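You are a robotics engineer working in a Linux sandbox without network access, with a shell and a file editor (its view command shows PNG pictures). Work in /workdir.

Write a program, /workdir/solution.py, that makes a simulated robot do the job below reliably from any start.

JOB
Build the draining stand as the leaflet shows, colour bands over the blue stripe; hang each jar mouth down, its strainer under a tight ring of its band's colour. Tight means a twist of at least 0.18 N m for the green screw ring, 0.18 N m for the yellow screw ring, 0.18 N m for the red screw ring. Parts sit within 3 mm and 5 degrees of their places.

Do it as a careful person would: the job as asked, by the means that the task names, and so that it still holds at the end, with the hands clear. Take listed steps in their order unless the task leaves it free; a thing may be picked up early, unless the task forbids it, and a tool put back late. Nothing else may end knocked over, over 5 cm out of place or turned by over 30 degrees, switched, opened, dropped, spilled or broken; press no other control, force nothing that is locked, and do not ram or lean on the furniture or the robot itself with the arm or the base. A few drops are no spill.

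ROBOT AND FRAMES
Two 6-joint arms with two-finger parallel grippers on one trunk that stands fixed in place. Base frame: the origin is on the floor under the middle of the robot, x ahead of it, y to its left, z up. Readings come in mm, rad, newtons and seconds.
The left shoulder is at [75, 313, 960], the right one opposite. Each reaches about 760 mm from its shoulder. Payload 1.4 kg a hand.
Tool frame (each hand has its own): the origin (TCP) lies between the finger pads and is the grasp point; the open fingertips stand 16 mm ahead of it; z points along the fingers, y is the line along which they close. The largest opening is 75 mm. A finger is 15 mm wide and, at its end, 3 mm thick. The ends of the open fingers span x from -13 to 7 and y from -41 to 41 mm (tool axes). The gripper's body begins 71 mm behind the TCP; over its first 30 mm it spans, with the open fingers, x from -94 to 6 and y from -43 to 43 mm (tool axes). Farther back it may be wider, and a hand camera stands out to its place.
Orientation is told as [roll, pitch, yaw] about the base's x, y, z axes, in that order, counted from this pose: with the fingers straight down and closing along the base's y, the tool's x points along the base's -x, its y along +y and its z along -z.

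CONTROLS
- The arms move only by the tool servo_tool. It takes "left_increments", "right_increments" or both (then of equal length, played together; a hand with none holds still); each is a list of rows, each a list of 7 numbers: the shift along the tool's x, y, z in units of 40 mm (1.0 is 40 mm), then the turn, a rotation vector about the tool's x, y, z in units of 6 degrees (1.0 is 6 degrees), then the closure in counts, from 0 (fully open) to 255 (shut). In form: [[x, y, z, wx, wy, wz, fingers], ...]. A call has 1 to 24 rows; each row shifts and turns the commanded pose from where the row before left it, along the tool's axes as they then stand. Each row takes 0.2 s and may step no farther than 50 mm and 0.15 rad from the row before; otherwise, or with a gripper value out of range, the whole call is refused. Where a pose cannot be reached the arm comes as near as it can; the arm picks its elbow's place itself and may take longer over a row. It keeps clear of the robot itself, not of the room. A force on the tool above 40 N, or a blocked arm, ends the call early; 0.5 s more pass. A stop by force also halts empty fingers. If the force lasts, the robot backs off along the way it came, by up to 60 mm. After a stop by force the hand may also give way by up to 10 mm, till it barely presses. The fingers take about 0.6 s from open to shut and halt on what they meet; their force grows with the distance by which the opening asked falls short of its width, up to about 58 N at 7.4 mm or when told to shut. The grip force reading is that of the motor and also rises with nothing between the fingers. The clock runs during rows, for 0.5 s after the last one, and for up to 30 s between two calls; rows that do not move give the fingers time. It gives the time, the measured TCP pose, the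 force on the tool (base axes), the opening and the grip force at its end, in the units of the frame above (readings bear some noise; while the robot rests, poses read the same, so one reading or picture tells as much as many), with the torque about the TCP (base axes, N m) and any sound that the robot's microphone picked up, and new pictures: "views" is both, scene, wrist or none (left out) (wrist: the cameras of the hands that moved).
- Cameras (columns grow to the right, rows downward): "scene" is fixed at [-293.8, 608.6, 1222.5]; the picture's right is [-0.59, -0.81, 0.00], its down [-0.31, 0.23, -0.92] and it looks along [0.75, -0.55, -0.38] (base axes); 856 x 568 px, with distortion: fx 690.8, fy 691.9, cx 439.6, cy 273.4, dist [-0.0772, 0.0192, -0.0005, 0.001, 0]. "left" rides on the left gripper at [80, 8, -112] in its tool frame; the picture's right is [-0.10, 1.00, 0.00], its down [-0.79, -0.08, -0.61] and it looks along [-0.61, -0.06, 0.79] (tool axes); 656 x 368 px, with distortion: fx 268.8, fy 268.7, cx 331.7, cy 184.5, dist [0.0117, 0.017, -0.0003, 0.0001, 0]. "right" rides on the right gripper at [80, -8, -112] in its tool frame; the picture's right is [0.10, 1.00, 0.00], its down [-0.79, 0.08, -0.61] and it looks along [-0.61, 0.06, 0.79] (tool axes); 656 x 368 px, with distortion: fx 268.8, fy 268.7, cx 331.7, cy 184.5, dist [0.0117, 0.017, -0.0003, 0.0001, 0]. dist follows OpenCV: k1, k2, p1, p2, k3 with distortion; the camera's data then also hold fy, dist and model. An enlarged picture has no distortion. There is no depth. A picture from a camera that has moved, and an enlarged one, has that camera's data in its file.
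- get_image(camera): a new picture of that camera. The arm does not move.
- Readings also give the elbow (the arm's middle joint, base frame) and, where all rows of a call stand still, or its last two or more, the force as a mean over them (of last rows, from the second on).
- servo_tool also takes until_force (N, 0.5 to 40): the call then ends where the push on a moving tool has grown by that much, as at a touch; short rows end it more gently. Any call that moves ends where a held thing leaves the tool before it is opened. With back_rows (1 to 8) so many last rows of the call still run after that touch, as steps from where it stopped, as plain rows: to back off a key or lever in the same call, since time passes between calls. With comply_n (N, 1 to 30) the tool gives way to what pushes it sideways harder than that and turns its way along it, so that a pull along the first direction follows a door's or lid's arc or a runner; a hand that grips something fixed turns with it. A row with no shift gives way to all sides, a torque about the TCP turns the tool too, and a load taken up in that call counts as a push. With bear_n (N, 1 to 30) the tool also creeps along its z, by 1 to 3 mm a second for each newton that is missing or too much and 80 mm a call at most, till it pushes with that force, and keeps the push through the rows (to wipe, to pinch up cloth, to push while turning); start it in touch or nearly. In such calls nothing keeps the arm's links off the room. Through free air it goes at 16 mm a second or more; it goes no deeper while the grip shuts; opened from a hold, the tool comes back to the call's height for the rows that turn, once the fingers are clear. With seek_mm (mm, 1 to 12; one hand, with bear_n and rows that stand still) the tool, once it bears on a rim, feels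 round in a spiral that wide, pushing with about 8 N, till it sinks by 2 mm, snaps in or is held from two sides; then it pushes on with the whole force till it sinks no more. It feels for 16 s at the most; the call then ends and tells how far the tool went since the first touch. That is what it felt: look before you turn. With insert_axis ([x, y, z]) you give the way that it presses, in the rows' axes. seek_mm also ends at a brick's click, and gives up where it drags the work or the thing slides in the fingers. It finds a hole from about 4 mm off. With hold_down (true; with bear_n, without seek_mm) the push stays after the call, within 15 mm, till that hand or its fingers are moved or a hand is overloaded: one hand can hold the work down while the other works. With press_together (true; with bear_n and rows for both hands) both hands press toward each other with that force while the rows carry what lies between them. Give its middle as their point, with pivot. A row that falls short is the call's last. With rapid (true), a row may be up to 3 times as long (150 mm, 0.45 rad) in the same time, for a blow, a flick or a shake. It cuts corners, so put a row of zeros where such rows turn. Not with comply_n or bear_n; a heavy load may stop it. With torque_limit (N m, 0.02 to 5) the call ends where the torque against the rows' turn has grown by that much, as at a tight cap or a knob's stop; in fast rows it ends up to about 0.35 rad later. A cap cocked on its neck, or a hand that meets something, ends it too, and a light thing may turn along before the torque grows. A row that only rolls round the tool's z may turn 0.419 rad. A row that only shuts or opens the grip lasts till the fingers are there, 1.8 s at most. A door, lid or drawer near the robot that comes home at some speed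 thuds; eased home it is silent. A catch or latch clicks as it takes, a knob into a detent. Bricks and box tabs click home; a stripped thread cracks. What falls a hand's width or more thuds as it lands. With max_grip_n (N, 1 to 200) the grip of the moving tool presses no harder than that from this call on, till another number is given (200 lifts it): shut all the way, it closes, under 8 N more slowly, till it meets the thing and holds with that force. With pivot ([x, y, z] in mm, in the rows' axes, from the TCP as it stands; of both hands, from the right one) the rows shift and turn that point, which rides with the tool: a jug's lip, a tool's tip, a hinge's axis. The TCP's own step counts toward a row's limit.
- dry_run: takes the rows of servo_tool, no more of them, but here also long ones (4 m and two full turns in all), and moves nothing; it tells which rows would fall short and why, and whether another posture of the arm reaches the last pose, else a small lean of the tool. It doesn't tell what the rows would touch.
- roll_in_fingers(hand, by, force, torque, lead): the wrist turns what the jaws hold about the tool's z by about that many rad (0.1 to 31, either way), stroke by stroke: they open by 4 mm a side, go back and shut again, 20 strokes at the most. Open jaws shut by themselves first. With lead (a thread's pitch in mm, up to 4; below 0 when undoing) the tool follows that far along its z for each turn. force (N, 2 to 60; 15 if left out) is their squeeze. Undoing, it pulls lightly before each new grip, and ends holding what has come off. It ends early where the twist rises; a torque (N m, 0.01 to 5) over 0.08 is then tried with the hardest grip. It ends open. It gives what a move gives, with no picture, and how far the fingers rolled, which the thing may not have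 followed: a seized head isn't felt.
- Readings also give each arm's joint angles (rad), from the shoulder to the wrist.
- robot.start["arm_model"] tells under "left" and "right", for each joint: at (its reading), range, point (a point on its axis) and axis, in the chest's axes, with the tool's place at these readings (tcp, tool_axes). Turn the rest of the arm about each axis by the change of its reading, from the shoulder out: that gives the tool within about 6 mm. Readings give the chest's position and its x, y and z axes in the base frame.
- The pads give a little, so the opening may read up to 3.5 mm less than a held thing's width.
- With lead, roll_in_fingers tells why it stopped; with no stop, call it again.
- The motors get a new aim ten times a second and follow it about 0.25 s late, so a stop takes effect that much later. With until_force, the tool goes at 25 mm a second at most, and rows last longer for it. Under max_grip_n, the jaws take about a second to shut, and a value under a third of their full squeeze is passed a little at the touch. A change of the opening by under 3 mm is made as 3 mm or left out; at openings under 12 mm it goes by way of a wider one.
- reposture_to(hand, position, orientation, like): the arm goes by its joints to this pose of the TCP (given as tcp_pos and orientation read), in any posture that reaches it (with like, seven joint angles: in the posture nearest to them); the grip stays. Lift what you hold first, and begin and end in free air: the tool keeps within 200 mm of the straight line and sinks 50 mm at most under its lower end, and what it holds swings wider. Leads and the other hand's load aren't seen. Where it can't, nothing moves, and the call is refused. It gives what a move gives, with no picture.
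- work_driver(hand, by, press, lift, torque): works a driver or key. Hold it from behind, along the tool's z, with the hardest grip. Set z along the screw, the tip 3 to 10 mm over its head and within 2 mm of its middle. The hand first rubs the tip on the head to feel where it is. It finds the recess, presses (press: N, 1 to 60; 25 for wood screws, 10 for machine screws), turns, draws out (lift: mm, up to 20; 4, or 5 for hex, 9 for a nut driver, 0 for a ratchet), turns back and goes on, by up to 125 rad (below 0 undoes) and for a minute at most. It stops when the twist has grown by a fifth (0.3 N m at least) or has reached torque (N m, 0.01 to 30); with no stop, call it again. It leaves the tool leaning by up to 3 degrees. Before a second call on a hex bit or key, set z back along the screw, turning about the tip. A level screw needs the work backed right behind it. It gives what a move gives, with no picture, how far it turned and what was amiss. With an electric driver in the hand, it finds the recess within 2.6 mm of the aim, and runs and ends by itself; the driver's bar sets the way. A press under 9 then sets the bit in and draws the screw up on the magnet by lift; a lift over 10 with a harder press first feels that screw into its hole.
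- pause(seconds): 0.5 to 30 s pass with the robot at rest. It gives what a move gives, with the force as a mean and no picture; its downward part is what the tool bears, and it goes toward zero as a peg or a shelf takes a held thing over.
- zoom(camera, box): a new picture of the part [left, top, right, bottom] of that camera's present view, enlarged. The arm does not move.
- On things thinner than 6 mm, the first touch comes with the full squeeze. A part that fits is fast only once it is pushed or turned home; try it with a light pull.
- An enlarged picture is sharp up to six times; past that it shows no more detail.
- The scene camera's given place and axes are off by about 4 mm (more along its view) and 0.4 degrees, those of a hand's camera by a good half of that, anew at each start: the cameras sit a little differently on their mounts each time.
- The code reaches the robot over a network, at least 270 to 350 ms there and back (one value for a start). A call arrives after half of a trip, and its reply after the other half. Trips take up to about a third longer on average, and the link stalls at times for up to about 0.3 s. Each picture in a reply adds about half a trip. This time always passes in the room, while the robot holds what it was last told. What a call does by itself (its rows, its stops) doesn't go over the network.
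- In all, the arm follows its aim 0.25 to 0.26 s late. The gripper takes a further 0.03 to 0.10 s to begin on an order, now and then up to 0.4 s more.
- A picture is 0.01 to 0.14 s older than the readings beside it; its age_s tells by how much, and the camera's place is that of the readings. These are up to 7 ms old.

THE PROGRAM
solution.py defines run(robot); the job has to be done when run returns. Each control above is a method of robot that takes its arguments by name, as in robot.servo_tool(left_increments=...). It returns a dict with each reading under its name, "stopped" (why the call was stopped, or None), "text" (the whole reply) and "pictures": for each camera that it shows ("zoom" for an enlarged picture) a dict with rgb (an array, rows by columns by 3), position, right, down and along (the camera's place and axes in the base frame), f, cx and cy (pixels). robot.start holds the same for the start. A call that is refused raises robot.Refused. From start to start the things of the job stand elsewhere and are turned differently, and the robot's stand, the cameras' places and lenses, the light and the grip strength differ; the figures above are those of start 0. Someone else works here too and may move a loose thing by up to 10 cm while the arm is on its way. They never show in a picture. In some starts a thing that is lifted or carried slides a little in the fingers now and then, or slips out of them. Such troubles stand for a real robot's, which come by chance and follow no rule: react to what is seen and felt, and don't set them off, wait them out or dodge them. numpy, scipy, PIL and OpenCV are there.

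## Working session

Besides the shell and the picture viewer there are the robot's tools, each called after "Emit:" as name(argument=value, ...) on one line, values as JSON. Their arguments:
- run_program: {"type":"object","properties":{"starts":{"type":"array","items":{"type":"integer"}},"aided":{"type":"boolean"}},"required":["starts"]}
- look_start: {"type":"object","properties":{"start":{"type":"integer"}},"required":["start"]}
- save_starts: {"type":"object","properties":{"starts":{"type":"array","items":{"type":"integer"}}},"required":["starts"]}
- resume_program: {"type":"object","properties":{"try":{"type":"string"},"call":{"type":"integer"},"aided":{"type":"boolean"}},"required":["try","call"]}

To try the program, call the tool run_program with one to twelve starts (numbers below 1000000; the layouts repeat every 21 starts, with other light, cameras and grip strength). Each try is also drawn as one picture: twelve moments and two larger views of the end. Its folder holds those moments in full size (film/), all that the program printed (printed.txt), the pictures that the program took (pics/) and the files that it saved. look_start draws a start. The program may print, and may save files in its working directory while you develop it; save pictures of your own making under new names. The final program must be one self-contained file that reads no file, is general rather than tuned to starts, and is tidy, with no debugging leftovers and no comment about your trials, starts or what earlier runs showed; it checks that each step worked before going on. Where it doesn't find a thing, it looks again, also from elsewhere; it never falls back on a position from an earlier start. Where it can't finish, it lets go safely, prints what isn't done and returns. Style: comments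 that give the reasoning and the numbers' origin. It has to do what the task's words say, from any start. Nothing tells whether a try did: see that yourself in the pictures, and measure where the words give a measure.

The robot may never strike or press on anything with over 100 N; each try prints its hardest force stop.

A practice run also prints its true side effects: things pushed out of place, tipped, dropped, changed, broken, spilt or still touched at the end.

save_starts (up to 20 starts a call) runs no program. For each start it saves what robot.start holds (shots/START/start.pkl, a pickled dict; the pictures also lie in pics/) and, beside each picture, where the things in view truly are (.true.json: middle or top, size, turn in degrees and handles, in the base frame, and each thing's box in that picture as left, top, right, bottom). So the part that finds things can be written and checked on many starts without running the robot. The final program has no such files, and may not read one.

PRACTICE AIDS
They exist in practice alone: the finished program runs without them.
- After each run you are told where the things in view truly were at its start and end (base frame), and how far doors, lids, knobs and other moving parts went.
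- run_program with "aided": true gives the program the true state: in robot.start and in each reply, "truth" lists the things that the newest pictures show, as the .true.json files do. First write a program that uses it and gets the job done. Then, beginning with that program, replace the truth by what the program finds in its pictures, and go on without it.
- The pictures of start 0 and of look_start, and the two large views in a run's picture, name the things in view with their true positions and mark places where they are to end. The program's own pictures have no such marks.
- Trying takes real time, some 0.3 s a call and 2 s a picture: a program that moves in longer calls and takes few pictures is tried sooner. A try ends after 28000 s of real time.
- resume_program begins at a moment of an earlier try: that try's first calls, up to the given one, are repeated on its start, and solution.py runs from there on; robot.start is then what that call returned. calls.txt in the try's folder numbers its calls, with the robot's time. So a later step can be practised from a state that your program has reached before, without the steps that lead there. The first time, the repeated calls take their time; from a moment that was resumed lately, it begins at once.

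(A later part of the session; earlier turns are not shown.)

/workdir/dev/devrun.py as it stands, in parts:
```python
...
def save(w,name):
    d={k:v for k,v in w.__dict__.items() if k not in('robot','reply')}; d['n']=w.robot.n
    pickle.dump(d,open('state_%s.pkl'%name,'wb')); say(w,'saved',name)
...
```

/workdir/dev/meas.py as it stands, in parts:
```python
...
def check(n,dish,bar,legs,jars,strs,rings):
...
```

Emit:
run_program(starts=[160,150,171,181,176,169,182,185,188,174,180,173])

```text
start 160: the program ran to its end; ended at 1668 s after 1019 calls; force stops 0; side effects: none; picture: runs/038_start160/film.png
truly, at the start (base frame, mm): drip dish middle [492.0, 85.0, 746.0], turned -91.0 degrees; holed bar middle [449.0, 485.0, 765.0], turned 7.0 degrees; stand leg middle [552.0, 388.0, 785.0], turned -83.0 degrees; stand leg middle [560.0, 328.0, 785.0], turned -83.0 degrees; sprouting jar middle [666.0, -142.0, 763.0], turned 92.0 degrees; mesh strainer middle [387.0, 144.0, 741.0], turned 55.0 degrees; sprouting jar middle [407.0, -238.0, 796.0], turned 132.0 degrees; mesh strainer middle [339.0, -34.0, 741.0], turned 66.0 degrees; sprouting jar middle [597.0, 1.0, 786.0], turned -5.0 degrees; mesh strainer middle [424.0, -386.0, 749.0], turned -72.0 degrees; green screw ring middle [418.0, 275.0, 753.0], turned 98.0 degrees; yellow screw ring middle [364.0, 364.0, 753.0], turned -83.0 degrees; red screw ring middle [453.0, 375.0, 753.0], turned -83.0 degrees; draining stand parts board middle [461.0, -240.0, 740.0], turned -84.0 degrees; draining stand parts board middle [459.0, 406.0, 748.0], turned -83.0 degrees
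truly, at the end (base frame, mm): drip dish middle [492.0, 85.0, 746.0], turned -91.0 degrees; holed bar middle [493.0, 85.0, 811.0], turned -91.0 degrees; stand leg middle [494.0, 209.0, 780.0], turned -91.0 degrees; stand leg middle [491.0, -39.0, 780.0], turned -91.0 degrees; sprouting jar middle [494.0, 83.0, 848.0], turned 4.0 degrees; mesh strainer middle [494.0, 83.0, 801.0], turned -29.0 degrees; sprouting jar middle [493.0, 10.0, 848.0], turned -59.0 degrees; mesh strainer middle [493.0, 10.0, 801.0], turned -126.0 degrees; sprouting jar middle [494.0, 157.0, 848.0], turned 102.0 degrees; mesh strainer middle [494.0, 158.0, 801.0], turned 108.0 degrees; green screw ring middle [494.0, 157.0, 800.0], turned 107.0 degrees; yellow screw ring middle [494.0, 83.0, 800.0], turned 21.0 degrees; red screw ring middle [493.0, 10.0, 800.0], turned -36.0 degrees; draining stand parts board middle [459.0, 406.0, 748.0], turned -83.0 degrees; draining stand parts board middle [461.0, -240.0, 740.0], turned -84.0 degrees
The stand is built and all three jars hang in it.

start 150: the program ran to its end; ended at 1831 s after 1092 calls; force stops 0; side effects: none; picture: runs/038_start150/film.png
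truly, at the start (base frame, mm): drip dish middle [497.0, 35.0, 746.0], turned -89.0 degrees; holed bar middle [458.0, 458.0, 765.0], turned 1.0 degrees; stand leg middle [550.0, 350.0, 785.0], turned -89.0 degrees; stand leg middle [551.0, 290.0, 785.0], turned -89.0 degrees; sprouting jar middle [670.0, -147.0, 781.0], turned -87.0 degrees; mesh strainer middle [313.0, -134.0, 751.0], turned -162.0 degrees; sprouting jar middle [414.0, -181.0, 796.0], turned -110.0 degrees; mesh strainer middle [557.0, -333.0, 751.0], turned 102.0 degrees; sprouting jar middle [544.0, -446.0, 786.0], turned -117.0 degrees; mesh strainer middle [620.0, -284.0, 747.0], turned -79.0 degrees; green screw ring middle [377.0, 8.0, 743.0], turned 178.0 degrees; yellow screw ring middle [360.0, 346.0, 753.0], turned -89.0 degrees; red screw ring middle [450.0, 348.0, 753.0], turned -89.0 degrees; draining stand parts board middle [459.0, -261.0, 740.0], turned -90.0 degrees; napkin middle [631.0, -544.0, 757.0], its own corners [[739.0, -546.0, 741.0], [641.0, -508.0, 735.0], [521.0, -518.0, 736.0], [610.0, -602.0, 736.0]], 16% lying open; draining stand parts board middle [460.0, 378.0, 748.0], turned -89.0 degrees
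truly, at the end (base frame, mm): drip dish middle [497.0, 35.0, 746.0], turned -89.0 degrees; holed bar middle [498.0, 35.0, 811.0], turned -89.0 degrees; stand leg middle [500.0, -89.0, 780.0], turned -89.0 degrees; stand leg middle [495.0, 159.0, 780.0], turned -89.0 degrees; sprouting jar middle [497.0, 108.0, 848.0], turned 96.0 degrees; mesh strainer middle [501.0, -40.0, 801.0], turned 55.0 degrees; sprouting jar middle [500.0, -40.0, 848.0], turned -146.0 degrees; mesh strainer middle [498.0, 34.0, 801.0], turned 15.0 degrees; sprouting jar middle [497.0, 34.0, 848.0], turned 50.0 degrees; mesh strainer middle [497.0, 107.0, 801.0], turned 170.0 degrees; green screw ring middle [497.0, 108.0, 800.0], turned 34.0 degrees; yellow screw ring middle [497.0, 34.0, 800.0], turned 82.0 degrees; red screw ring middle [500.0, -40.0, 800.0], turned 33.0 degrees; draining stand parts board middle [460.0, 378.0, 748.0], turned -89.0 degrees; draining stand parts board middle [459.0, -261.0, 740.0], turned -90.0 degrees
hang_jar: the jar isn't where it was
The stand is built and all three jars hang in it.

start 171: the program ran to its end; ended at 1607 s after 1004 calls; force stops 0; side effects: none; picture: runs/038_start171/film.png
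truly, at the start (base frame, mm): drip dish middle [497.0, 35.0, 746.0], turned -89.0 degrees; holed bar middle [458.0, 458.0, 765.0], turned 1.0 degrees; stand leg middle [550.0, 350.0, 785.0], turned -89.0 degrees; stand leg middle [551.0, 290.0, 785.0], turned -89.0 degrees; sprouting jar middle [670.0, -147.0, 781.0], turned -87.0 degrees; mesh strainer middle [313.0, -134.0, 751.0], turned -162.0 degrees; sprouting jar middle [414.0, -181.0, 796.0], turned -110.0 degrees; mesh strainer middle [557.0, -333.0, 751.0], turned 102.0 degrees; sprouting jar middle [544.0, -446.0, 786.0], turned -117.0 degrees; mesh strainer middle [620.0, -284.0, 747.0], turned -79.0 degrees; green screw ring middle [377.0, 8.0, 743.0], turned 178.0 degrees; yellow screw ring middle [360.0, 346.0, 753.0], turned -89.0 degrees; red screw ring middle [450.0, 348.0, 753.0], turned -89.0 degrees; draining stand parts board middle [459.0, -261.0, 740.0], turned -90.0 degrees; napkin middle [631.0, -544.0, 757.0], its own corners [[739.0, -546.0, 741.0], [641.0, -508.0, 735.0], [521.0, -518.0, 736.0], [610.0, -602.0, 736.0]], 16% lying open; draining stand parts board middle [460.0, 378.0, 748.0], turned -89.0 degrees
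truly, at the end (base frame, mm): drip dish middle [497.0, 35.0, 746.0], turned -89.0 degrees; holed bar middle [497.0, 35.0, 811.0], turned -89.0 degrees; stand leg middle [500.0, -89.0, 780.0], turned -89.0 degrees; stand leg middle [495.0, 159.0, 780.0], turned -89.0 degrees; sprouting jar middle [495.0, 108.0, 848.0], turned 1.0 degrees; mesh strainer middle [500.0, -40.0, 801.0], turned -131.0 degrees; sprouting jar middle [500.0, -40.0, 848.0], turned -119.0 degrees; mesh strainer middle [498.0, 35.0, 801.0], turned -17.0 degrees; sprouting jar middle [497.0, 35.0, 848.0], turned 148.0 degrees; mesh strainer middle [496.0, 107.0, 801.0], turned 143.0 degrees; green screw ring middle [495.0, 108.0, 800.0], turned 27.0 degrees; yellow screw ring middle [497.0, 35.0, 800.0], turned -175.0 degrees; red screw ring middle [500.0, -40.0, 800.0], turned -49.0 degrees; draining stand parts board middle [460.0, 378.0, 748.0], turned -89.0 degrees; draining stand parts board middle [459.0, -261.0, 740.0], turned -90.0 degrees
hang_jar: the jar isn't where it was
The stand is built and all three jars hang in it.

start 181: the program ran to its end; ended at 1649 s after 975 calls; force stops 0; side effects: none; picture: runs/038_start181/film.png
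truly, at the start (base frame, mm): drip dish middle [492.0, 85.0, 746.0], turned -91.0 degrees; holed bar middle [450.0, 485.0, 765.0], turned 7.0 degrees; stand leg middle [553.0, 387.0, 785.0], turned -83.0 degrees; stand leg middle [560.0, 328.0, 785.0], turned -83.0 degrees; sprouting jar middle [666.0, -142.0, 763.0], turned 92.0 degrees; mesh strainer middle [387.0, 144.0, 741.0], turned 55.0 degrees; sprouting jar middle [407.0, -239.0, 796.0], turned 132.0 degrees; mesh strainer middle [339.0, -34.0, 741.0], turned 66.0 degrees; sprouting jar middle [597.0, 1.0, 786.0], turned -5.0 degrees; mesh strainer middle [423.0, -386.0, 749.0], turned -72.0 degrees; green screw ring middle [418.0, 275.0, 753.0], turned 98.0 degrees; yellow screw ring middle [364.0, 364.0, 753.0], turned -83.0 degrees; red screw ring middle [453.0, 375.0, 753.0], turned -83.0 degrees; draining stand parts board middle [461.0, -240.0, 740.0], turned -84.0 degrees; draining stand parts board middle [459.0, 406.0, 748.0], turned -83.0 degrees
truly, at the end (base frame, mm): drip dish middle [492.0, 85.0, 746.0], turned -91.0 degrees; holed bar middle [493.0, 84.0, 811.0], turned -91.0 degrees; stand leg middle [494.0, 209.0, 780.0], turned -91.0 degrees; stand leg middle [491.0, -39.0, 780.0], turned -91.0 degrees; sprouting jar middle [494.0, 83.0, 848.0], turned -30.0 degrees; mesh strainer middle [494.0, 83.0, 801.0], turned 117.0 degrees; sprouting jar middle [493.0, 9.0, 848.0], turned 21.0 degrees; mesh strainer middle [493.0, 10.0, 801.0], turned 16.0 degrees; sprouting jar middle [494.0, 158.0, 848.0], turned 53.0 degrees; mesh strainer middle [495.0, 158.0, 801.0], turned 75.0 degrees; green screw ring middle [494.0, 158.0, 800.0], turned 119.0 degrees; yellow screw ring middle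 [494.0, 83.0, 800.0], turned 3.0 degrees; red screw ring middle [493.0, 9.0, 800.0], turned 41.0 degrees; draining stand parts board middle [459.0, 406.0, 748.0], turned -83.0 degrees; draining stand parts board middle [461.0, -240.0, 740.0], turned -84.0 degrees
The stand is built and all three jars hang in it.

start 176: the program ran to its end; ended at 1681 s after 1076 calls; force stops 0; side effects: none; picture: runs/038_start176/film.png
truly, at the start (base frame, mm): drip dish middle [538.0, 42.0, 746.0], turned -94.0 degrees; holed bar middle [511.0, 448.0, 765.0], turned 1.0 degrees; stand leg middle [604.0, 340.0, 785.0], turned -89.0 degrees; stand leg middle [605.0, 280.0, 785.0], turned -89.0 degrees; sprouting jar middle [639.0, -201.0, 796.0], turned 98.0 degrees; mesh strainer middle [358.0, -262.0, 751.0], turned 42.0 degrees; sprouting jar middle [413.0, -53.0, 786.0], turned -115.0 degrees; mesh strainer middle [360.0, 85.0, 741.0], turned -155.0 degrees; sprouting jar middle [387.0, -153.0, 796.0], turned -128.0 degrees; mesh strainer middle [456.0, -226.0, 751.0], turned -91.0 degrees; green screw ring middle [419.0, 165.0, 743.0], turned 0.0 degrees; yellow screw ring middle [414.0, 335.0, 753.0], turned -89.0 degrees; red screw ring middle [504.0, 337.0, 753.0], turned -89.0 degrees; draining stand parts board middle [497.0, -269.0, 740.0], turned -95.0 degrees; draining stand parts board middle [513.0, 368.0, 748.0], turned -89.0 degrees
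truly, at the end (base frame, mm): drip dish middle [538.0, 43.0, 746.0], turned -94.0 degrees; holed bar middle [538.0, 43.0, 811.0], turned -94.0 degrees; stand leg middle [530.0, -81.0, 780.0], turned -94.0 degrees; stand leg middle [546.0, 166.0, 780.0], turned -94.0 degrees; sprouting jar middle [544.0, 116.0, 848.0], turned 130.0 degrees; mesh strainer middle [538.0, 42.0, 801.0], turned -61.0 degrees; sprouting jar middle [534.0, -32.0, 848.0], turned 122.0 degrees; mesh strainer middle [534.0, -32.0, 801.0], turned -92.0 degrees; sprouting jar middle [538.0, 42.0, 848.0], turned -133.0 degrees; mesh strainer middle [544.0, 116.0, 801.0], turned 164.0 degrees; green screw ring middle [544.0, 116.0, 800.0], turned 121.0 degrees; yellow screw ring middle [538.0, 42.0, 800.0], turned 75.0 degrees; red screw ring middle [534.0, -32.0, 800.0], turned -88.0 degrees; draining stand parts board middle [513.0, 368.0, 748.0], turned -89.0 degrees; draining stand parts board middle [497.0, -269.0, 740.0], turned -95.0 degrees
hang_jar: stopped in row 4 (right hand): the held thing left the tool; the commanded pose is now the measured one
The stand is built and all three jars hang in it.

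start 169: the program ran to its end; ended at 1672 s after 1010 calls; force stops 0; side effects: none; picture: runs/038_start169/film.png
truly, at the start (base frame, mm): drip dish middle [403.0, 39.0, 746.0], turned -90.0 degrees; holed bar middle [405.0, 438.0, 765.0], turned 1.0 degrees; stand leg middle [498.0, 330.0, 785.0], turned -89.0 degrees; stand leg middle [499.0, 270.0, 785.0], turned -89.0 degrees; sprouting jar middle [592.0, -356.0, 786.0], turned 91.0 degrees; mesh strainer middle [267.0, -58.0, 741.0], turned 14.0 degrees; sprouting jar middle [519.0, -198.0, 796.0], turned -54.0 degrees; mesh strainer middle [303.0, 98.0, 741.0], turned 176.0 degrees; sprouting jar middle [448.0, -373.0, 796.0], turned -58.0 degrees; mesh strainer middle [304.0, -334.0, 751.0], turned 14.0 degrees; green screw ring middle [264.0, 252.0, 753.0], turned 32.0 degrees; yellow screw ring middle [308.0, 325.0, 753.0], turned -89.0 degrees; red screw ring middle [398.0, 327.0, 753.0], turned -89.0 degrees; draining stand parts board middle [407.0, 358.0, 748.0], turned -89.0 degrees; draining stand parts board middle [405.0, -282.0, 740.0], turned -92.0 degrees; draining stand leaflet middle [733.0, 42.0, 868.0], turned -101.0 degrees
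truly, at the end (base frame, mm): drip dish middle [403.0, 39.0, 746.0], turned -90.0 degrees; holed bar middle [404.0, 39.0, 811.0], turned -90.0 degrees; stand leg middle [403.0, -85.0, 780.0], turned -90.0 degrees; stand leg middle [404.0, 163.0, 780.0], turned -90.0 degrees; sprouting jar middle [405.0, 112.0, 848.0], turned -162.0 degrees; mesh strainer middle [406.0, 39.0, 801.0], turned 158.0 degrees; sprouting jar middle [405.0, 39.0, 848.0], turned 126.0 degrees; mesh strainer middle [406.0, 112.0, 801.0], turned 51.0 degrees; sprouting jar middle [405.0, -36.0, 848.0], turned 100.0 degrees; mesh strainer middle [405.0, -36.0, 801.0], turned -67.0 degrees; green screw ring middle [405.0, 112.0, 800.0], turned 85.0 degrees; yellow screw ring middle [405.0, 39.0, 800.0], turned 22.0 degrees; red screw ring middle [405.0, -36.0, 800.0], turned 136.0 degrees; draining stand parts board middle [407.0, 358.0, 748.0], turned -89.0 degrees; draining stand parts board middle [405.0, -282.0, 740.0], turned -92.0 degrees
The stand is built and all three jars hang in it.

start 182: the program ran to its end; ended at 2083 s after 1218 calls; force stops 0; side effects: none; picture: runs/038_start182/film.png
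truly, at the start (base frame, mm): drip dish middle [540.0, 40.0, 746.0], turned -90.0 degrees; holed bar middle [525.0, 433.0, 765.0], turned -5.0 degrees; stand leg middle [606.0, 316.0, 785.0], turned -95.0 degrees; stand leg middle [601.0, 256.0, 785.0], turned -95.0 degrees; sprouting jar middle [656.0, -223.0, 796.0], turned 176.0 degrees; mesh strainer middle [650.0, -86.0, 741.0], turned 123.0 degrees; sprouting jar middle [441.0, -450.0, 790.0], turned -51.0 degrees; mesh strainer middle [367.0, -198.0, 751.0], turned -109.0 degrees; sprouting jar middle [744.0, -335.0, 762.0], turned 93.0 degrees; mesh strainer middle [434.0, -348.0, 751.0], turned -175.0 degrees; green screw ring middle [438.0, -72.0, 743.0], turned 50.0 degrees; yellow screw ring middle [416.0, 331.0, 753.0], turned -95.0 degrees; red screw ring middle [506.0, 324.0, 753.0], turned -95.0 degrees; draining stand parts board middle [512.0, -275.0, 740.0], turned -86.0 degrees; draining stand parts board middle [518.0, 353.0, 748.0], turned -95.0 degrees
truly, at the end (base frame, mm): drip dish middle [539.0, 40.0, 746.0], turned -90.0 degrees; holed bar middle [539.0, 41.0, 811.0], turned -91.0 degrees; stand leg middle [538.0, -84.0, 780.0], turned -90.0 degrees; stand leg middle [540.0, 164.0, 780.0], turned -90.0 degrees; sprouting jar middle [539.0, 40.0, 848.0], turned -69.0 degrees; mesh strainer middle [540.0, 115.0, 801.0], turned 12.0 degrees; sprouting jar middle [539.0, -34.0, 848.0], turned 156.0 degrees; mesh strainer middle [539.0, -34.0, 801.0], turned 99.0 degrees; sprouting jar middle [540.0, 115.0, 848.0], turned -72.0 degrees; mesh strainer middle [539.0, 40.0, 801.0], turned -147.0 degrees; green screw ring middle [540.0, 115.0, 800.0], turned -33.0 degrees; yellow screw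 ring middle [539.0, 40.0, 800.0], turned 13.0 degrees; red screw ring middle [539.0, -34.0, 800.0], turned 34.0 degrees; draining stand parts board middle [518.0, 353.0, 748.0], turned -95.0 degrees
hang_jar: stopped in row 7 (right hand): the held thing left the tool; the commanded pose is now the measured one
hang_jar: stopped in row 4 (right hand): the held thing left the tool; the commanded pose is now the measured one
hang_jar: the jar has touched down too soon
The stand is built and all three jars hang in it.

start 185: the program ran to its end; ended at 2144 s after 1281 calls; force stops 0; side effects: none; picture: runs/038_start185/film.png
truly, at the start (base frame, mm): drip dish middle [527.0, 44.0, 746.0], turned -86.0 degrees; holed bar middle [535.0, 455.0, 765.0], turned -9.0 degrees; stand leg middle [607.0, 333.0, 785.0], turned -99.0 degrees; stand leg middle [598.0, 273.0, 785.0], turned -99.0 degrees; sprouting jar middle [643.0, 53.0, 786.0], turned 70.0 degrees; mesh strainer middle [586.0, -170.0, 751.0], turned -22.0 degrees; sprouting jar middle [381.0, -160.0, 796.0], turned 142.0 degrees; mesh strainer middle [418.0, -283.0, 751.0], turned 29.0 degrees; sprouting jar middle [743.0, -246.0, 762.0], turned 95.0 degrees; mesh strainer middle [420.0, 40.0, 741.0], turned -121.0 degrees; green screw ring middle [381.0, 296.0, 753.0], turned 72.0 degrees; yellow screw ring middle [419.0, 361.0, 753.0], turned -99.0 degrees; red screw ring middle [508.0, 348.0, 753.0], turned -99.0 degrees; draining stand parts board middle [523.0, 376.0, 748.0], turned -99.0 degrees; draining stand parts board middle [523.0, -269.0, 740.0], turned -89.0 degrees
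truly, at the end (base frame, mm): drip dish middle [527.0, 44.0, 746.0], turned -86.0 degrees; holed bar middle [527.0, 43.0, 811.0], turned -86.0 degrees; stand leg middle [535.0, -80.0, 780.0], turned -86.0 degrees; stand leg middle [519.0, 167.0, 780.0], turned -86.0 degrees; sprouting jar middle [527.0, 42.0, 848.0], turned -7.0 degrees; mesh strainer middle [523.0, 115.0, 801.0], turned -154.0 degrees; sprouting jar middle [533.0, -32.0, 848.0], turned -84.0 degrees; mesh strainer middle [533.0, -31.0, 801.0], turned -127.0 degrees; sprouting jar middle [523.0, 116.0, 848.0], turned 128.0 degrees; mesh strainer middle [528.0, 42.0, 801.0], turned -120.0 degrees; green screw ring middle [523.0, 116.0, 800.0], turned -42.0 degrees; yellow screw ring middle [527.0, 42.0, 800.0], turned 81.0 degrees; red screw ring middle [533.0, -32.0, 800.0], turned 75.0 degrees; draining stand parts board middle [523.0, 376.0, 748.0], turned -99.0 degrees
hang_jar: the jar isn't where it was
hang_jar: the jar isn't where it was
hang_jar: the jar isn't where it was
hang_jar: the jar isn't where it was
hang_jar: the jar isn't where it was
hang_jar: the jar isn't where it was
hang_jar: the jar isn't where it was
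hang_jar: the jar isn't where it was
hang_jar: the jar isn't where it was
hang_jar: the jar isn't where it was
hang_jar: the jar isn't where it was
hang_jar: the jar isn't where it was
hang_jar: stopped in row 8 (right hand): the held thing left the tool; the commanded pose is now the measured one
The stand is built and all three jars hang in it.

start 188: the program ran to its end; ended at 1576 s after 995 calls; force stops 0; side effects: none; picture: runs/038_start188/film.png
truly, at the start (base frame, mm): drip dish middle [420.0, 42.0, 746.0], turned -94.0 degrees; holed bar middle [412.0, 442.0, 765.0], turned 0.0 degrees; stand leg middle [502.0, 332.0, 785.0], turned -90.0 degrees; stand leg middle [502.0, 272.0, 785.0], turned -90.0 degrees; sprouting jar middle [628.0, -367.0, 762.0], turned 105.0 degrees; mesh strainer middle [260.0, -5.0, 741.0], turned 33.0 degrees; sprouting jar middle [490.0, -375.0, 796.0], turned -9.0 degrees; mesh strainer middle [281.0, -359.0, 751.0], turned -128.0 degrees; sprouting jar middle [258.0, -214.0, 796.0], turned 7.0 degrees; mesh strainer middle [409.0, -416.0, 751.0], turned -179.0 degrees; green screw ring middle [306.0, 101.0, 743.0], turned 51.0 degrees; yellow screw ring middle [312.0, 331.0, 753.0], turned -90.0 degrees; red screw ring middle [402.0, 332.0, 753.0], turned -90.0 degrees; draining stand parts board middle [396.0, -287.0, 740.0], turned -84.0 degrees; draining stand parts board middle [412.0, 362.0, 748.0], turned -90.0 degrees; draining stand leaflet middle [747.0, 19.0, 868.0], turned -87.0 degrees
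truly, at the end (base frame, mm): drip dish middle [420.0, 42.0, 746.0], turned -94.0 degrees; holed bar middle [420.0, 42.0, 811.0], turned -95.0 degrees; stand leg middle [410.0, -82.0, 780.0], turned -94.0 degrees; stand leg middle [429.0, 165.0, 780.0], turned -94.0 degrees; sprouting jar middle [426.0, 114.0, 848.0], turned -11.0 degrees; mesh strainer middle [415.0, -32.0, 801.0], turned 86.0 degrees; sprouting jar middle [420.0, 41.0, 848.0], turned -114.0 degrees; mesh strainer middle [426.0, 114.0, 801.0], turned 28.0 degrees; sprouting jar middle [414.0, -32.0, 848.0], turned -14.0 degrees; mesh strainer middle [421.0, 41.0, 801.0], turned 37.0 degrees; green screw ring middle [426.0, 114.0, 800.0], turned -176.0 degrees; yellow screw ring middle [420.0, 41.0, 800.0], turned 14.0 degrees; red screw ring middle [414.0, -32.0, 800.0], turned -55.0 degrees; draining stand parts board middle [412.0, 362.0, 748.0], turned -90.0 degrees; draining stand parts board middle [396.0, -287.0, 740.0], turned -84.0 degrees
The stand is built and all three jars hang in it.

start 174: the program ran to its end; ended at 1779 s after 1106 calls; force stops 0; side effects: none; picture: runs/038_start174/film.png
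truly, at the start (base frame, mm): drip dish middle [525.0, 186.0, 746.0], turned -96.0 degrees; holed bar middle [511.0, 606.0, 765.0], turned 2.0 degrees; stand leg middle [605.0, 499.0, 785.0], turned -88.0 degrees; stand leg middle [607.0, 439.0, 785.0], turned -88.0 degrees; sprouting jar middle [534.0, -172.0, 796.0], turned 81.0 degrees; mesh strainer middle [654.0, 109.0, 741.0], turned -56.0 degrees; sprouting jar middle [364.0, -262.0, 796.0], turned 98.0 degrees; mesh strainer middle [655.0, -183.0, 748.0], turned -1.0 degrees; sprouting jar middle [550.0, -340.0, 762.0], turned -177.0 degrees; mesh strainer middle [505.0, -364.0, 741.0], turned 66.0 degrees; green screw ring middle [370.0, 226.0, 743.0], turned -117.0 degrees; yellow screw ring middle [415.0, 493.0, 753.0], turned -88.0 degrees; red screw ring middle [505.0, 496.0, 753.0], turned -88.0 degrees; draining stand parts board middle [492.0, -135.0, 740.0], turned -84.0 degrees; draining stand parts board middle [514.0, 526.0, 748.0], turned -88.0 degrees
truly, at the end (base frame, mm): drip dish middle [526.0, 186.0, 746.0], turned -96.0 degrees; holed bar middle [526.0, 186.0, 811.0], turned -96.0 degrees; stand leg middle [514.0, 63.0, 780.0], turned -95.0 degrees; stand leg middle [538.0, 310.0, 780.0], turned -96.0 degrees; sprouting jar middle [528.0, 186.0, 848.0], turned -101.0 degrees; mesh strainer middle [520.0, 112.0, 801.0], turned -21.0 degrees; sprouting jar middle [519.0, 113.0, 848.0], turned -120.0 degrees; mesh strainer middle [533.0, 259.0, 801.0], turned 80.0 degrees; sprouting jar middle [532.0, 259.0, 848.0], turned -58.0 degrees; mesh strainer middle [528.0, 185.0, 801.0], turned 68.0 degrees; green screw ring middle [532.0, 259.0, 800.0], turned -123.0 degrees; yellow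 screw ring middle [528.0, 186.0, 800.0], turned 10.0 degrees; red screw ring middle [519.0, 113.0, 800.0], turned -13.0 degrees; draining stand parts board middle [514.0, 526.0, 748.0], turned -88.0 degrees
The stand is built and all three jars hang in it.

start 180: the program ran to its end; ended at 1658 s after 1001 calls; force stops 0; side effects: none; picture: runs/038_start180/film.png
truly, at the start (base frame, mm): drip dish middle [454.0, 142.0, 746.0], turned -83.0 degrees; holed bar middle [464.0, 542.0, 765.0], turned 2.0 degrees; stand leg middle [558.0, 436.0, 785.0], turned -88.0 degrees; stand leg middle [561.0, 376.0, 785.0], turned -88.0 degrees; sprouting jar middle [640.0, -217.0, 786.0], turned 10.0 degrees; mesh strainer middle [548.0, -169.0, 751.0], turned 87.0 degrees; sprouting jar middle [413.0, -382.0, 762.0], turned -9.0 degrees; mesh strainer middle [657.0, -361.0, 741.0], turned -99.0 degrees; sprouting jar middle [546.0, -75.0, 796.0], turned 52.0 degrees; mesh strainer middle [302.0, -143.0, 749.0], turned 155.0 degrees; green screw ring middle [330.0, 332.0, 751.0], turned 28.0 degrees; yellow screw ring middle [369.0, 428.0, 753.0], turned -88.0 degrees; red screw ring middle [459.0, 432.0, 753.0], turned -88.0 degrees; draining stand parts board middle [467.0, 462.0, 748.0], turned -88.0 degrees; draining stand parts board middle [457.0, -170.0, 740.0], turned -91.0 degrees
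truly, at the end (base frame, mm): drip dish middle [454.0, 142.0, 746.0], turned -83.0 degrees; holed bar middle [455.0, 141.0, 811.0], turned -82.0 degrees; stand leg middle [471.0, 19.0, 780.0], turned -82.0 degrees; stand leg middle [439.0, 265.0, 780.0], turned -82.0 degrees; sprouting jar middle [446.0, 214.0, 848.0], turned 82.0 degrees; mesh strainer middle [467.0, 67.0, 801.0], turned -13.0 degrees; sprouting jar middle [466.0, 67.0, 848.0], turned -93.0 degrees; mesh strainer middle [446.0, 213.0, 801.0], turned 50.0 degrees; sprouting jar middle [456.0, 140.0, 848.0], turned -89.0 degrees; mesh strainer middle [457.0, 140.0, 801.0], turned -122.0 degrees; green screw ring middle [446.0, 214.0, 800.0], turned -42.0 degrees; yellow screw ring middle [456.0, 140.0, 800.0], turned -100.0 degrees; red screw ring middle [466.0, 67.0, 800.0], turned -153.0 degrees; draining stand parts board middle [467.0, 462.0, 748.0], turned -88.0 degrees
The stand is built and all three jars hang in it.

start 173: the program ran to its end; ended at 1699 s after 1036 calls; force stops 0; side effects: none; picture: runs/038_start173/film.png
truly, at the start (base frame, mm): drip dish middle [407.0, 94.0, 746.0], turned -81.0 degrees; holed bar middle [403.0, 501.0, 765.0], turned 0.0 degrees; stand leg middle [493.0, 391.0, 785.0], turned -90.0 degrees; stand leg middle [493.0, 331.0, 785.0], turned -90.0 degrees; sprouting jar middle [508.0, -36.0, 763.0], turned 173.0 degrees; mesh strainer middle [480.0, -245.0, 751.0], turned 1.0 degrees; sprouting jar middle [279.0, -20.0, 762.0], turned 177.0 degrees; mesh strainer middle [590.0, -200.0, 741.0], turned 72.0 degrees; sprouting jar middle [425.0, -344.0, 796.0], turned 95.0 degrees; mesh strainer middle [665.0, -277.0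, 741.0], turned -61.0 degrees; green screw ring middle [309.0, 322.0, 753.0], turned -64.0 degrees; yellow screw ring middle [303.0, 391.0, 753.0], turned -90.0 degrees; red screw ring middle [393.0, 391.0, 753.0], turned -90.0 degrees; draining stand parts board middle [403.0, 421.0, 748.0], turned -90.0 degrees; draining stand parts board middle [394.0, -232.0, 740.0], turned -94.0 degrees; napkin middle [581.0, -494.0, 757.0], its own corners [[689.0, -496.0, 741.0], [591.0, -458.0, 735.0], [471.0, -468.0, 736.0], [560.0, -552.0, 736.0]], 16% lying open
truly, at the end (base frame, mm): drip dish middle [407.0, 94.0, 746.0], turned -81.0 degrees; holed bar middle [407.0, 93.0, 811.0], turned -82.0 degrees; stand leg middle [425.0, -29.0, 780.0], turned -81.0 degrees; stand leg middle [388.0, 217.0, 780.0], turned -81.0 degrees; sprouting jar middle [396.0, 165.0, 848.0], turned 36.0 degrees; mesh strainer middle [418.0, 20.0, 801.0], turned 86.0 degrees; sprouting jar middle [418.0, 19.0, 848.0], turned -15.0 degrees; mesh strainer middle [409.0, 93.0, 801.0], turned -12.0 degrees; sprouting jar middle [408.0, 93.0, 848.0], turned -56.0 degrees; mesh strainer middle [396.0, 165.0, 801.0], turned 164.0 degrees; green screw ring middle [396.0, 165.0, 800.0], turned 28.0 degrees; yellow screw ring middle [408.0, 93.0, 800.0], turned 9.0 degrees; red screw ring middle [418.0, 19.0, 800.0], turned 38.0 degrees; draining stand parts board middle [403.0, 421.0, 748.0], turned -90.0 degrees; draining stand parts board middle [394.0, -232.0, 740.0], turned -94.0 degrees
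hang_jar: the strainer isn't where it was
The stand is built and all three jars hang in it.
```

```bash
cd /workdir; cmp solution.py dev/final_v3.py && echo same; cat dev/meas.py; ls runs | grep 038; ls runs/038_start180* runs/038_start180*/film
```

```text
same
import numpy as np,sys
def check(n,dish,bar,legs,jars,strs,rings):
    def F(p):
        a=np.radians(p[3]); return np.array([[np.cos(a),np.sin(a)],[-np.sin(a),np.cos(a)]])
    loc=lambda f,p:F(f)@(np.array(p[:2])-f[:2])
    hole=[-74,0,74]  # green, yellow, red along the bar's x
    off=lambda f,ps,xs:max(min(np.linalg.norm(loc(f,p)-[x,0]) for x in xs) for p in ps)
    rel=lambda ps:max(min(np.linalg.norm(np.subtract(p[:2],j[:2])) for j in jars) for p in ps)
    colour=max(np.linalg.norm(loc(bar,r)-[x,0]) for r,x in zip(rings,hole))
    print(n,'legs %.1f bar %.1f/%d deg  jar-in-bar %.1f (in dish frame %.1f) ring-at-band %.1f ring-on-jar %.1f strainer-on-jar %.1f'%(off(dish,legs,(-124,124)),off(dish,[bar],(0,)),bar[3]-dish[3],off(bar,jars,hole),off(dish,jars,hole),colour,rel(rings),rel(strs)))
D={127:((403,39,0,-90),(403,38,0,-90),[(402,-85),(403,162)],[(405,112),(403,38),(403,-35)],[(404,37),(405,112),(403,-35)],[(405,112),(403,38),(403,-35)]),
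128:((440,140,0,-90),(441,140,0,-90),[(440,16),(440,264)],[(441,213),(442,66),(442,140)],[(441,213),(442,65),(442,140)],[(441,213),(442,140),(442,66)]),
130:((407,143,0,-100),(408,142,0,-100),[(429,265),(386,21)],[(422,216),(396,69),(409,142)],[(422,216),(396,70),(410,142)],[(422,216),(409,142),(396,69)]),
131:((407,94,0,-81),(407,94,0,-82),[(425,-29),(388,217)],[(397,167),(419,19),(407,93)],[(419,20),(407,92),(397,167)],[(397,167),(407,93),(419,19)]),
132:((525,186,0,-96),(526,185,0,-96),[(513,63),(538,309)],[(526,186),(520,113),(534,258)],[(520,113),(535,258),(526,185)],[(534,258),(526,186),(520,113)]),
134:((539,42,0,-94),(539,42,0,-94),[(531,-82),(547,166)],[(545,115),(535,-33),(540,41)],[(545,115),(536,-33),(540,41)],[(545,115),(540,41),(535,-33)]),
135:((490,140,0,-90),(490,140,0,-90),[(490,16),(490,264)],[(491,214),(489,140),(489,67)],[(491,214),(490,67),(490,140)],[(491,214),(489,140),(489,67)]),
136:((472,40,0,-96),(473,40,0,-96),[(461,-84),(485,163)],[(466,-34),(481,114),(473,39)],[(467,-34),(474,39),(481,114)],[(481,114),(473,39),(466,-34)]),
138:((454,142,0,-82),(454,142,0,-83),[(471,19),(438,265)],[(446,214),(463,68),(455,143)],[(463,69),(446,214),(455,142)],[(446,214),(455,143),(463,68)]),
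143:((527,44,0,-86),(527,43,0,-87),[(535,-80),(519,167)],[(527,43),(532,-31),(523,117)],[(524,117),(532,-31),(528,43)],[(523,117),(527,43),(532,-31)]),
145:((469,142,0,-83),(470,142,0,-83),[(485,19),(454,265)],[(460,214),(471,141),(480,68)],[(480,68),(472,141),(461,214)],[(460,214),(471,141),(480,68)]),
146:((420,42,0,-94),(420,42,0,-95),[(410,-82),(430,166)],[(427,115),(420,41),(415,-31)],[(428,115),(415,-31),(420,41)],[(427,115),(420,41),(415,-31)])}
if __name__=='__main__':
    for n,d in D.items(): check(n,*d)
038_start150
038_start160
038_start169
038_start171
038_start173
038_start174
038_start176
038_start180
038_start181
038_start182
038_start185
038_start188
runs/038_start180:
calls.txt
film
film.png
pics
printed.txt
solution.py

runs/038_start180/film:
00_0s.png
01_42s.png
02_129s.png
03_182s.png
04_285s.png
05_397s.png
06_609s.png
07_835s.png
08_1030s.png
09_1204s.png
10_1484s.png
11_1658s.png
```

```bash
cd /workdir/dev; python - <<'E'
from meas import check
import numpy as np
j=[(446,214),(456,140),(466,67)]
check(180,(454,142,0,-83),(455,141,0,-82),[(471,19),(439,265)],j,[(446,213),(457,140),(467,67)],j)
j=[(494,158),(494,83),(493,9)]
check(181,(492,85,0,-91),(493,84,0,-91),[(490,-39),(494,209)],j,j,j)
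j=[(532,259),(528,186),(519,113)]
check(174,(526,186,0,-96),(526,186,0,-96),[(513,63),(539,309)],j,j,j)
j=[(396,165),(408,93),(418,19)]
check(173,(407,94,0,-81),(407,93,0,-82),[(426,-28),(388,216)],j,j,j)
j=[(405,112),(405,39),(405,-36)]
check(169,(403,39,0,-90),(404,39,0,-90),[(403,-85),(403,163)],j,[(406,112),(406,39),(406,-36)],j)
E
cd /workdir; python - <<'E'
from PIL import Image, ImageDraw
import glob
ds=[160,150,171,181,176,169,182,185,188,174,180,173]
ims=[]
for d in ds:
    f=glob.glob(f'runs/038_start{d}/film/11_*.png')[0]
    im=Image.open(f).convert('RGB'); print(d,im.size)
    ims.append(im)
w,h=ims[0].size
for k in range(2):
    W,H=640,int(640*h/w)
    M=Image.new('RGB',(W*3,H*2))
    for i,(im,d) in enumerate(list(zip(ims,ds))[6*k:6*k+6]):
        t=im.resize((W,H),Image.LANCZOS); ImageDraw.Draw(t).text((5,5),str(d),fill=(255,0,0))
        M.paste(t,((i%3)*W,(i//3)*H))
    M.save(f'dev/end038_{k}.png')
E
tail -n 12 runs/038_start185/printed.txt; grep -n "where it was" runs/038_start185/printed.txt | head -20
```

```text
180 legs 1.9 bar 1.4/1 deg  jar-in-bar 1.4 (in dish frame 3.4) ring-at-band 1.4 ring-on-jar 0.0 strainer-on-jar 1.0
181 legs 0.2 bar 1.4/0 deg  jar-in-bar 1.6 (in dish frame 3.0) ring-at-band 1.6 ring-on-jar 0.0 strainer-on-jar 0.0
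174 legs 0.3 bar 0.0/0 deg  jar-in-bar 2.0 (in dish frame 2.0) ring-at-band 2.0 ring-on-jar 0.0 strainer-on-jar 0.0
173 legs 0.6 bar 1.0/-1 deg  jar-in-bar 1.5 (in dish frame 2.2) ring-at-band 1.5 ring-on-jar 0.0 strainer-on-jar 0.0
169 legs 0.0 bar 1.0/0 deg  jar-in-bar 1.4 (in dish frame 2.2) ring-at-band 1.4 ring-on-jar 0.0 strainer-on-jar 1.0
160 (640, 400)
150 (640, 400)
171 (640, 400)
181 (640, 400)
176 (640, 400)
169 (640, 400)
182 (640, 400)
185 (640, 400)
188 (640, 400)
174 (640, 400)
180 (640, 400)
173 (640, 400)
hang_jar: the jar isn't where it was
hang_jar: the jar isn't where it was
hang_jar: the jar isn't where it was
hang_jar: the jar isn't where it was
hang_jar: the jar isn't where it was
hang_jar: the jar isn't where it was
hang_jar: the jar isn't where it was
hang_jar: the jar isn't where it was
hang_jar: the jar isn't where it was
hang_jar: the jar isn't where it was
hang_jar: stopped in row 8 (right hand): the held thing left the tool; the commanded pose is now the measured one
The stand is built and all three jars hang in it.
1:hang_jar: the jar isn't where it was
2:hang_jar: the jar isn't where it was
3:hang_jar: the jar isn't where it was
4:hang_jar: the jar isn't where it was
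5:hang_jar: the jar isn't where it was
6:hang_jar: the jar isn't where it was
7:hang_jar: the jar isn't where it was
8:hang_jar: the jar isn't where it was
9:hang_jar: the jar isn't where it was
10:hang_jar: the jar isn't where it was
11:hang_jar: the jar isn't where it was
12:hang_jar: the jar isn't where it was
```

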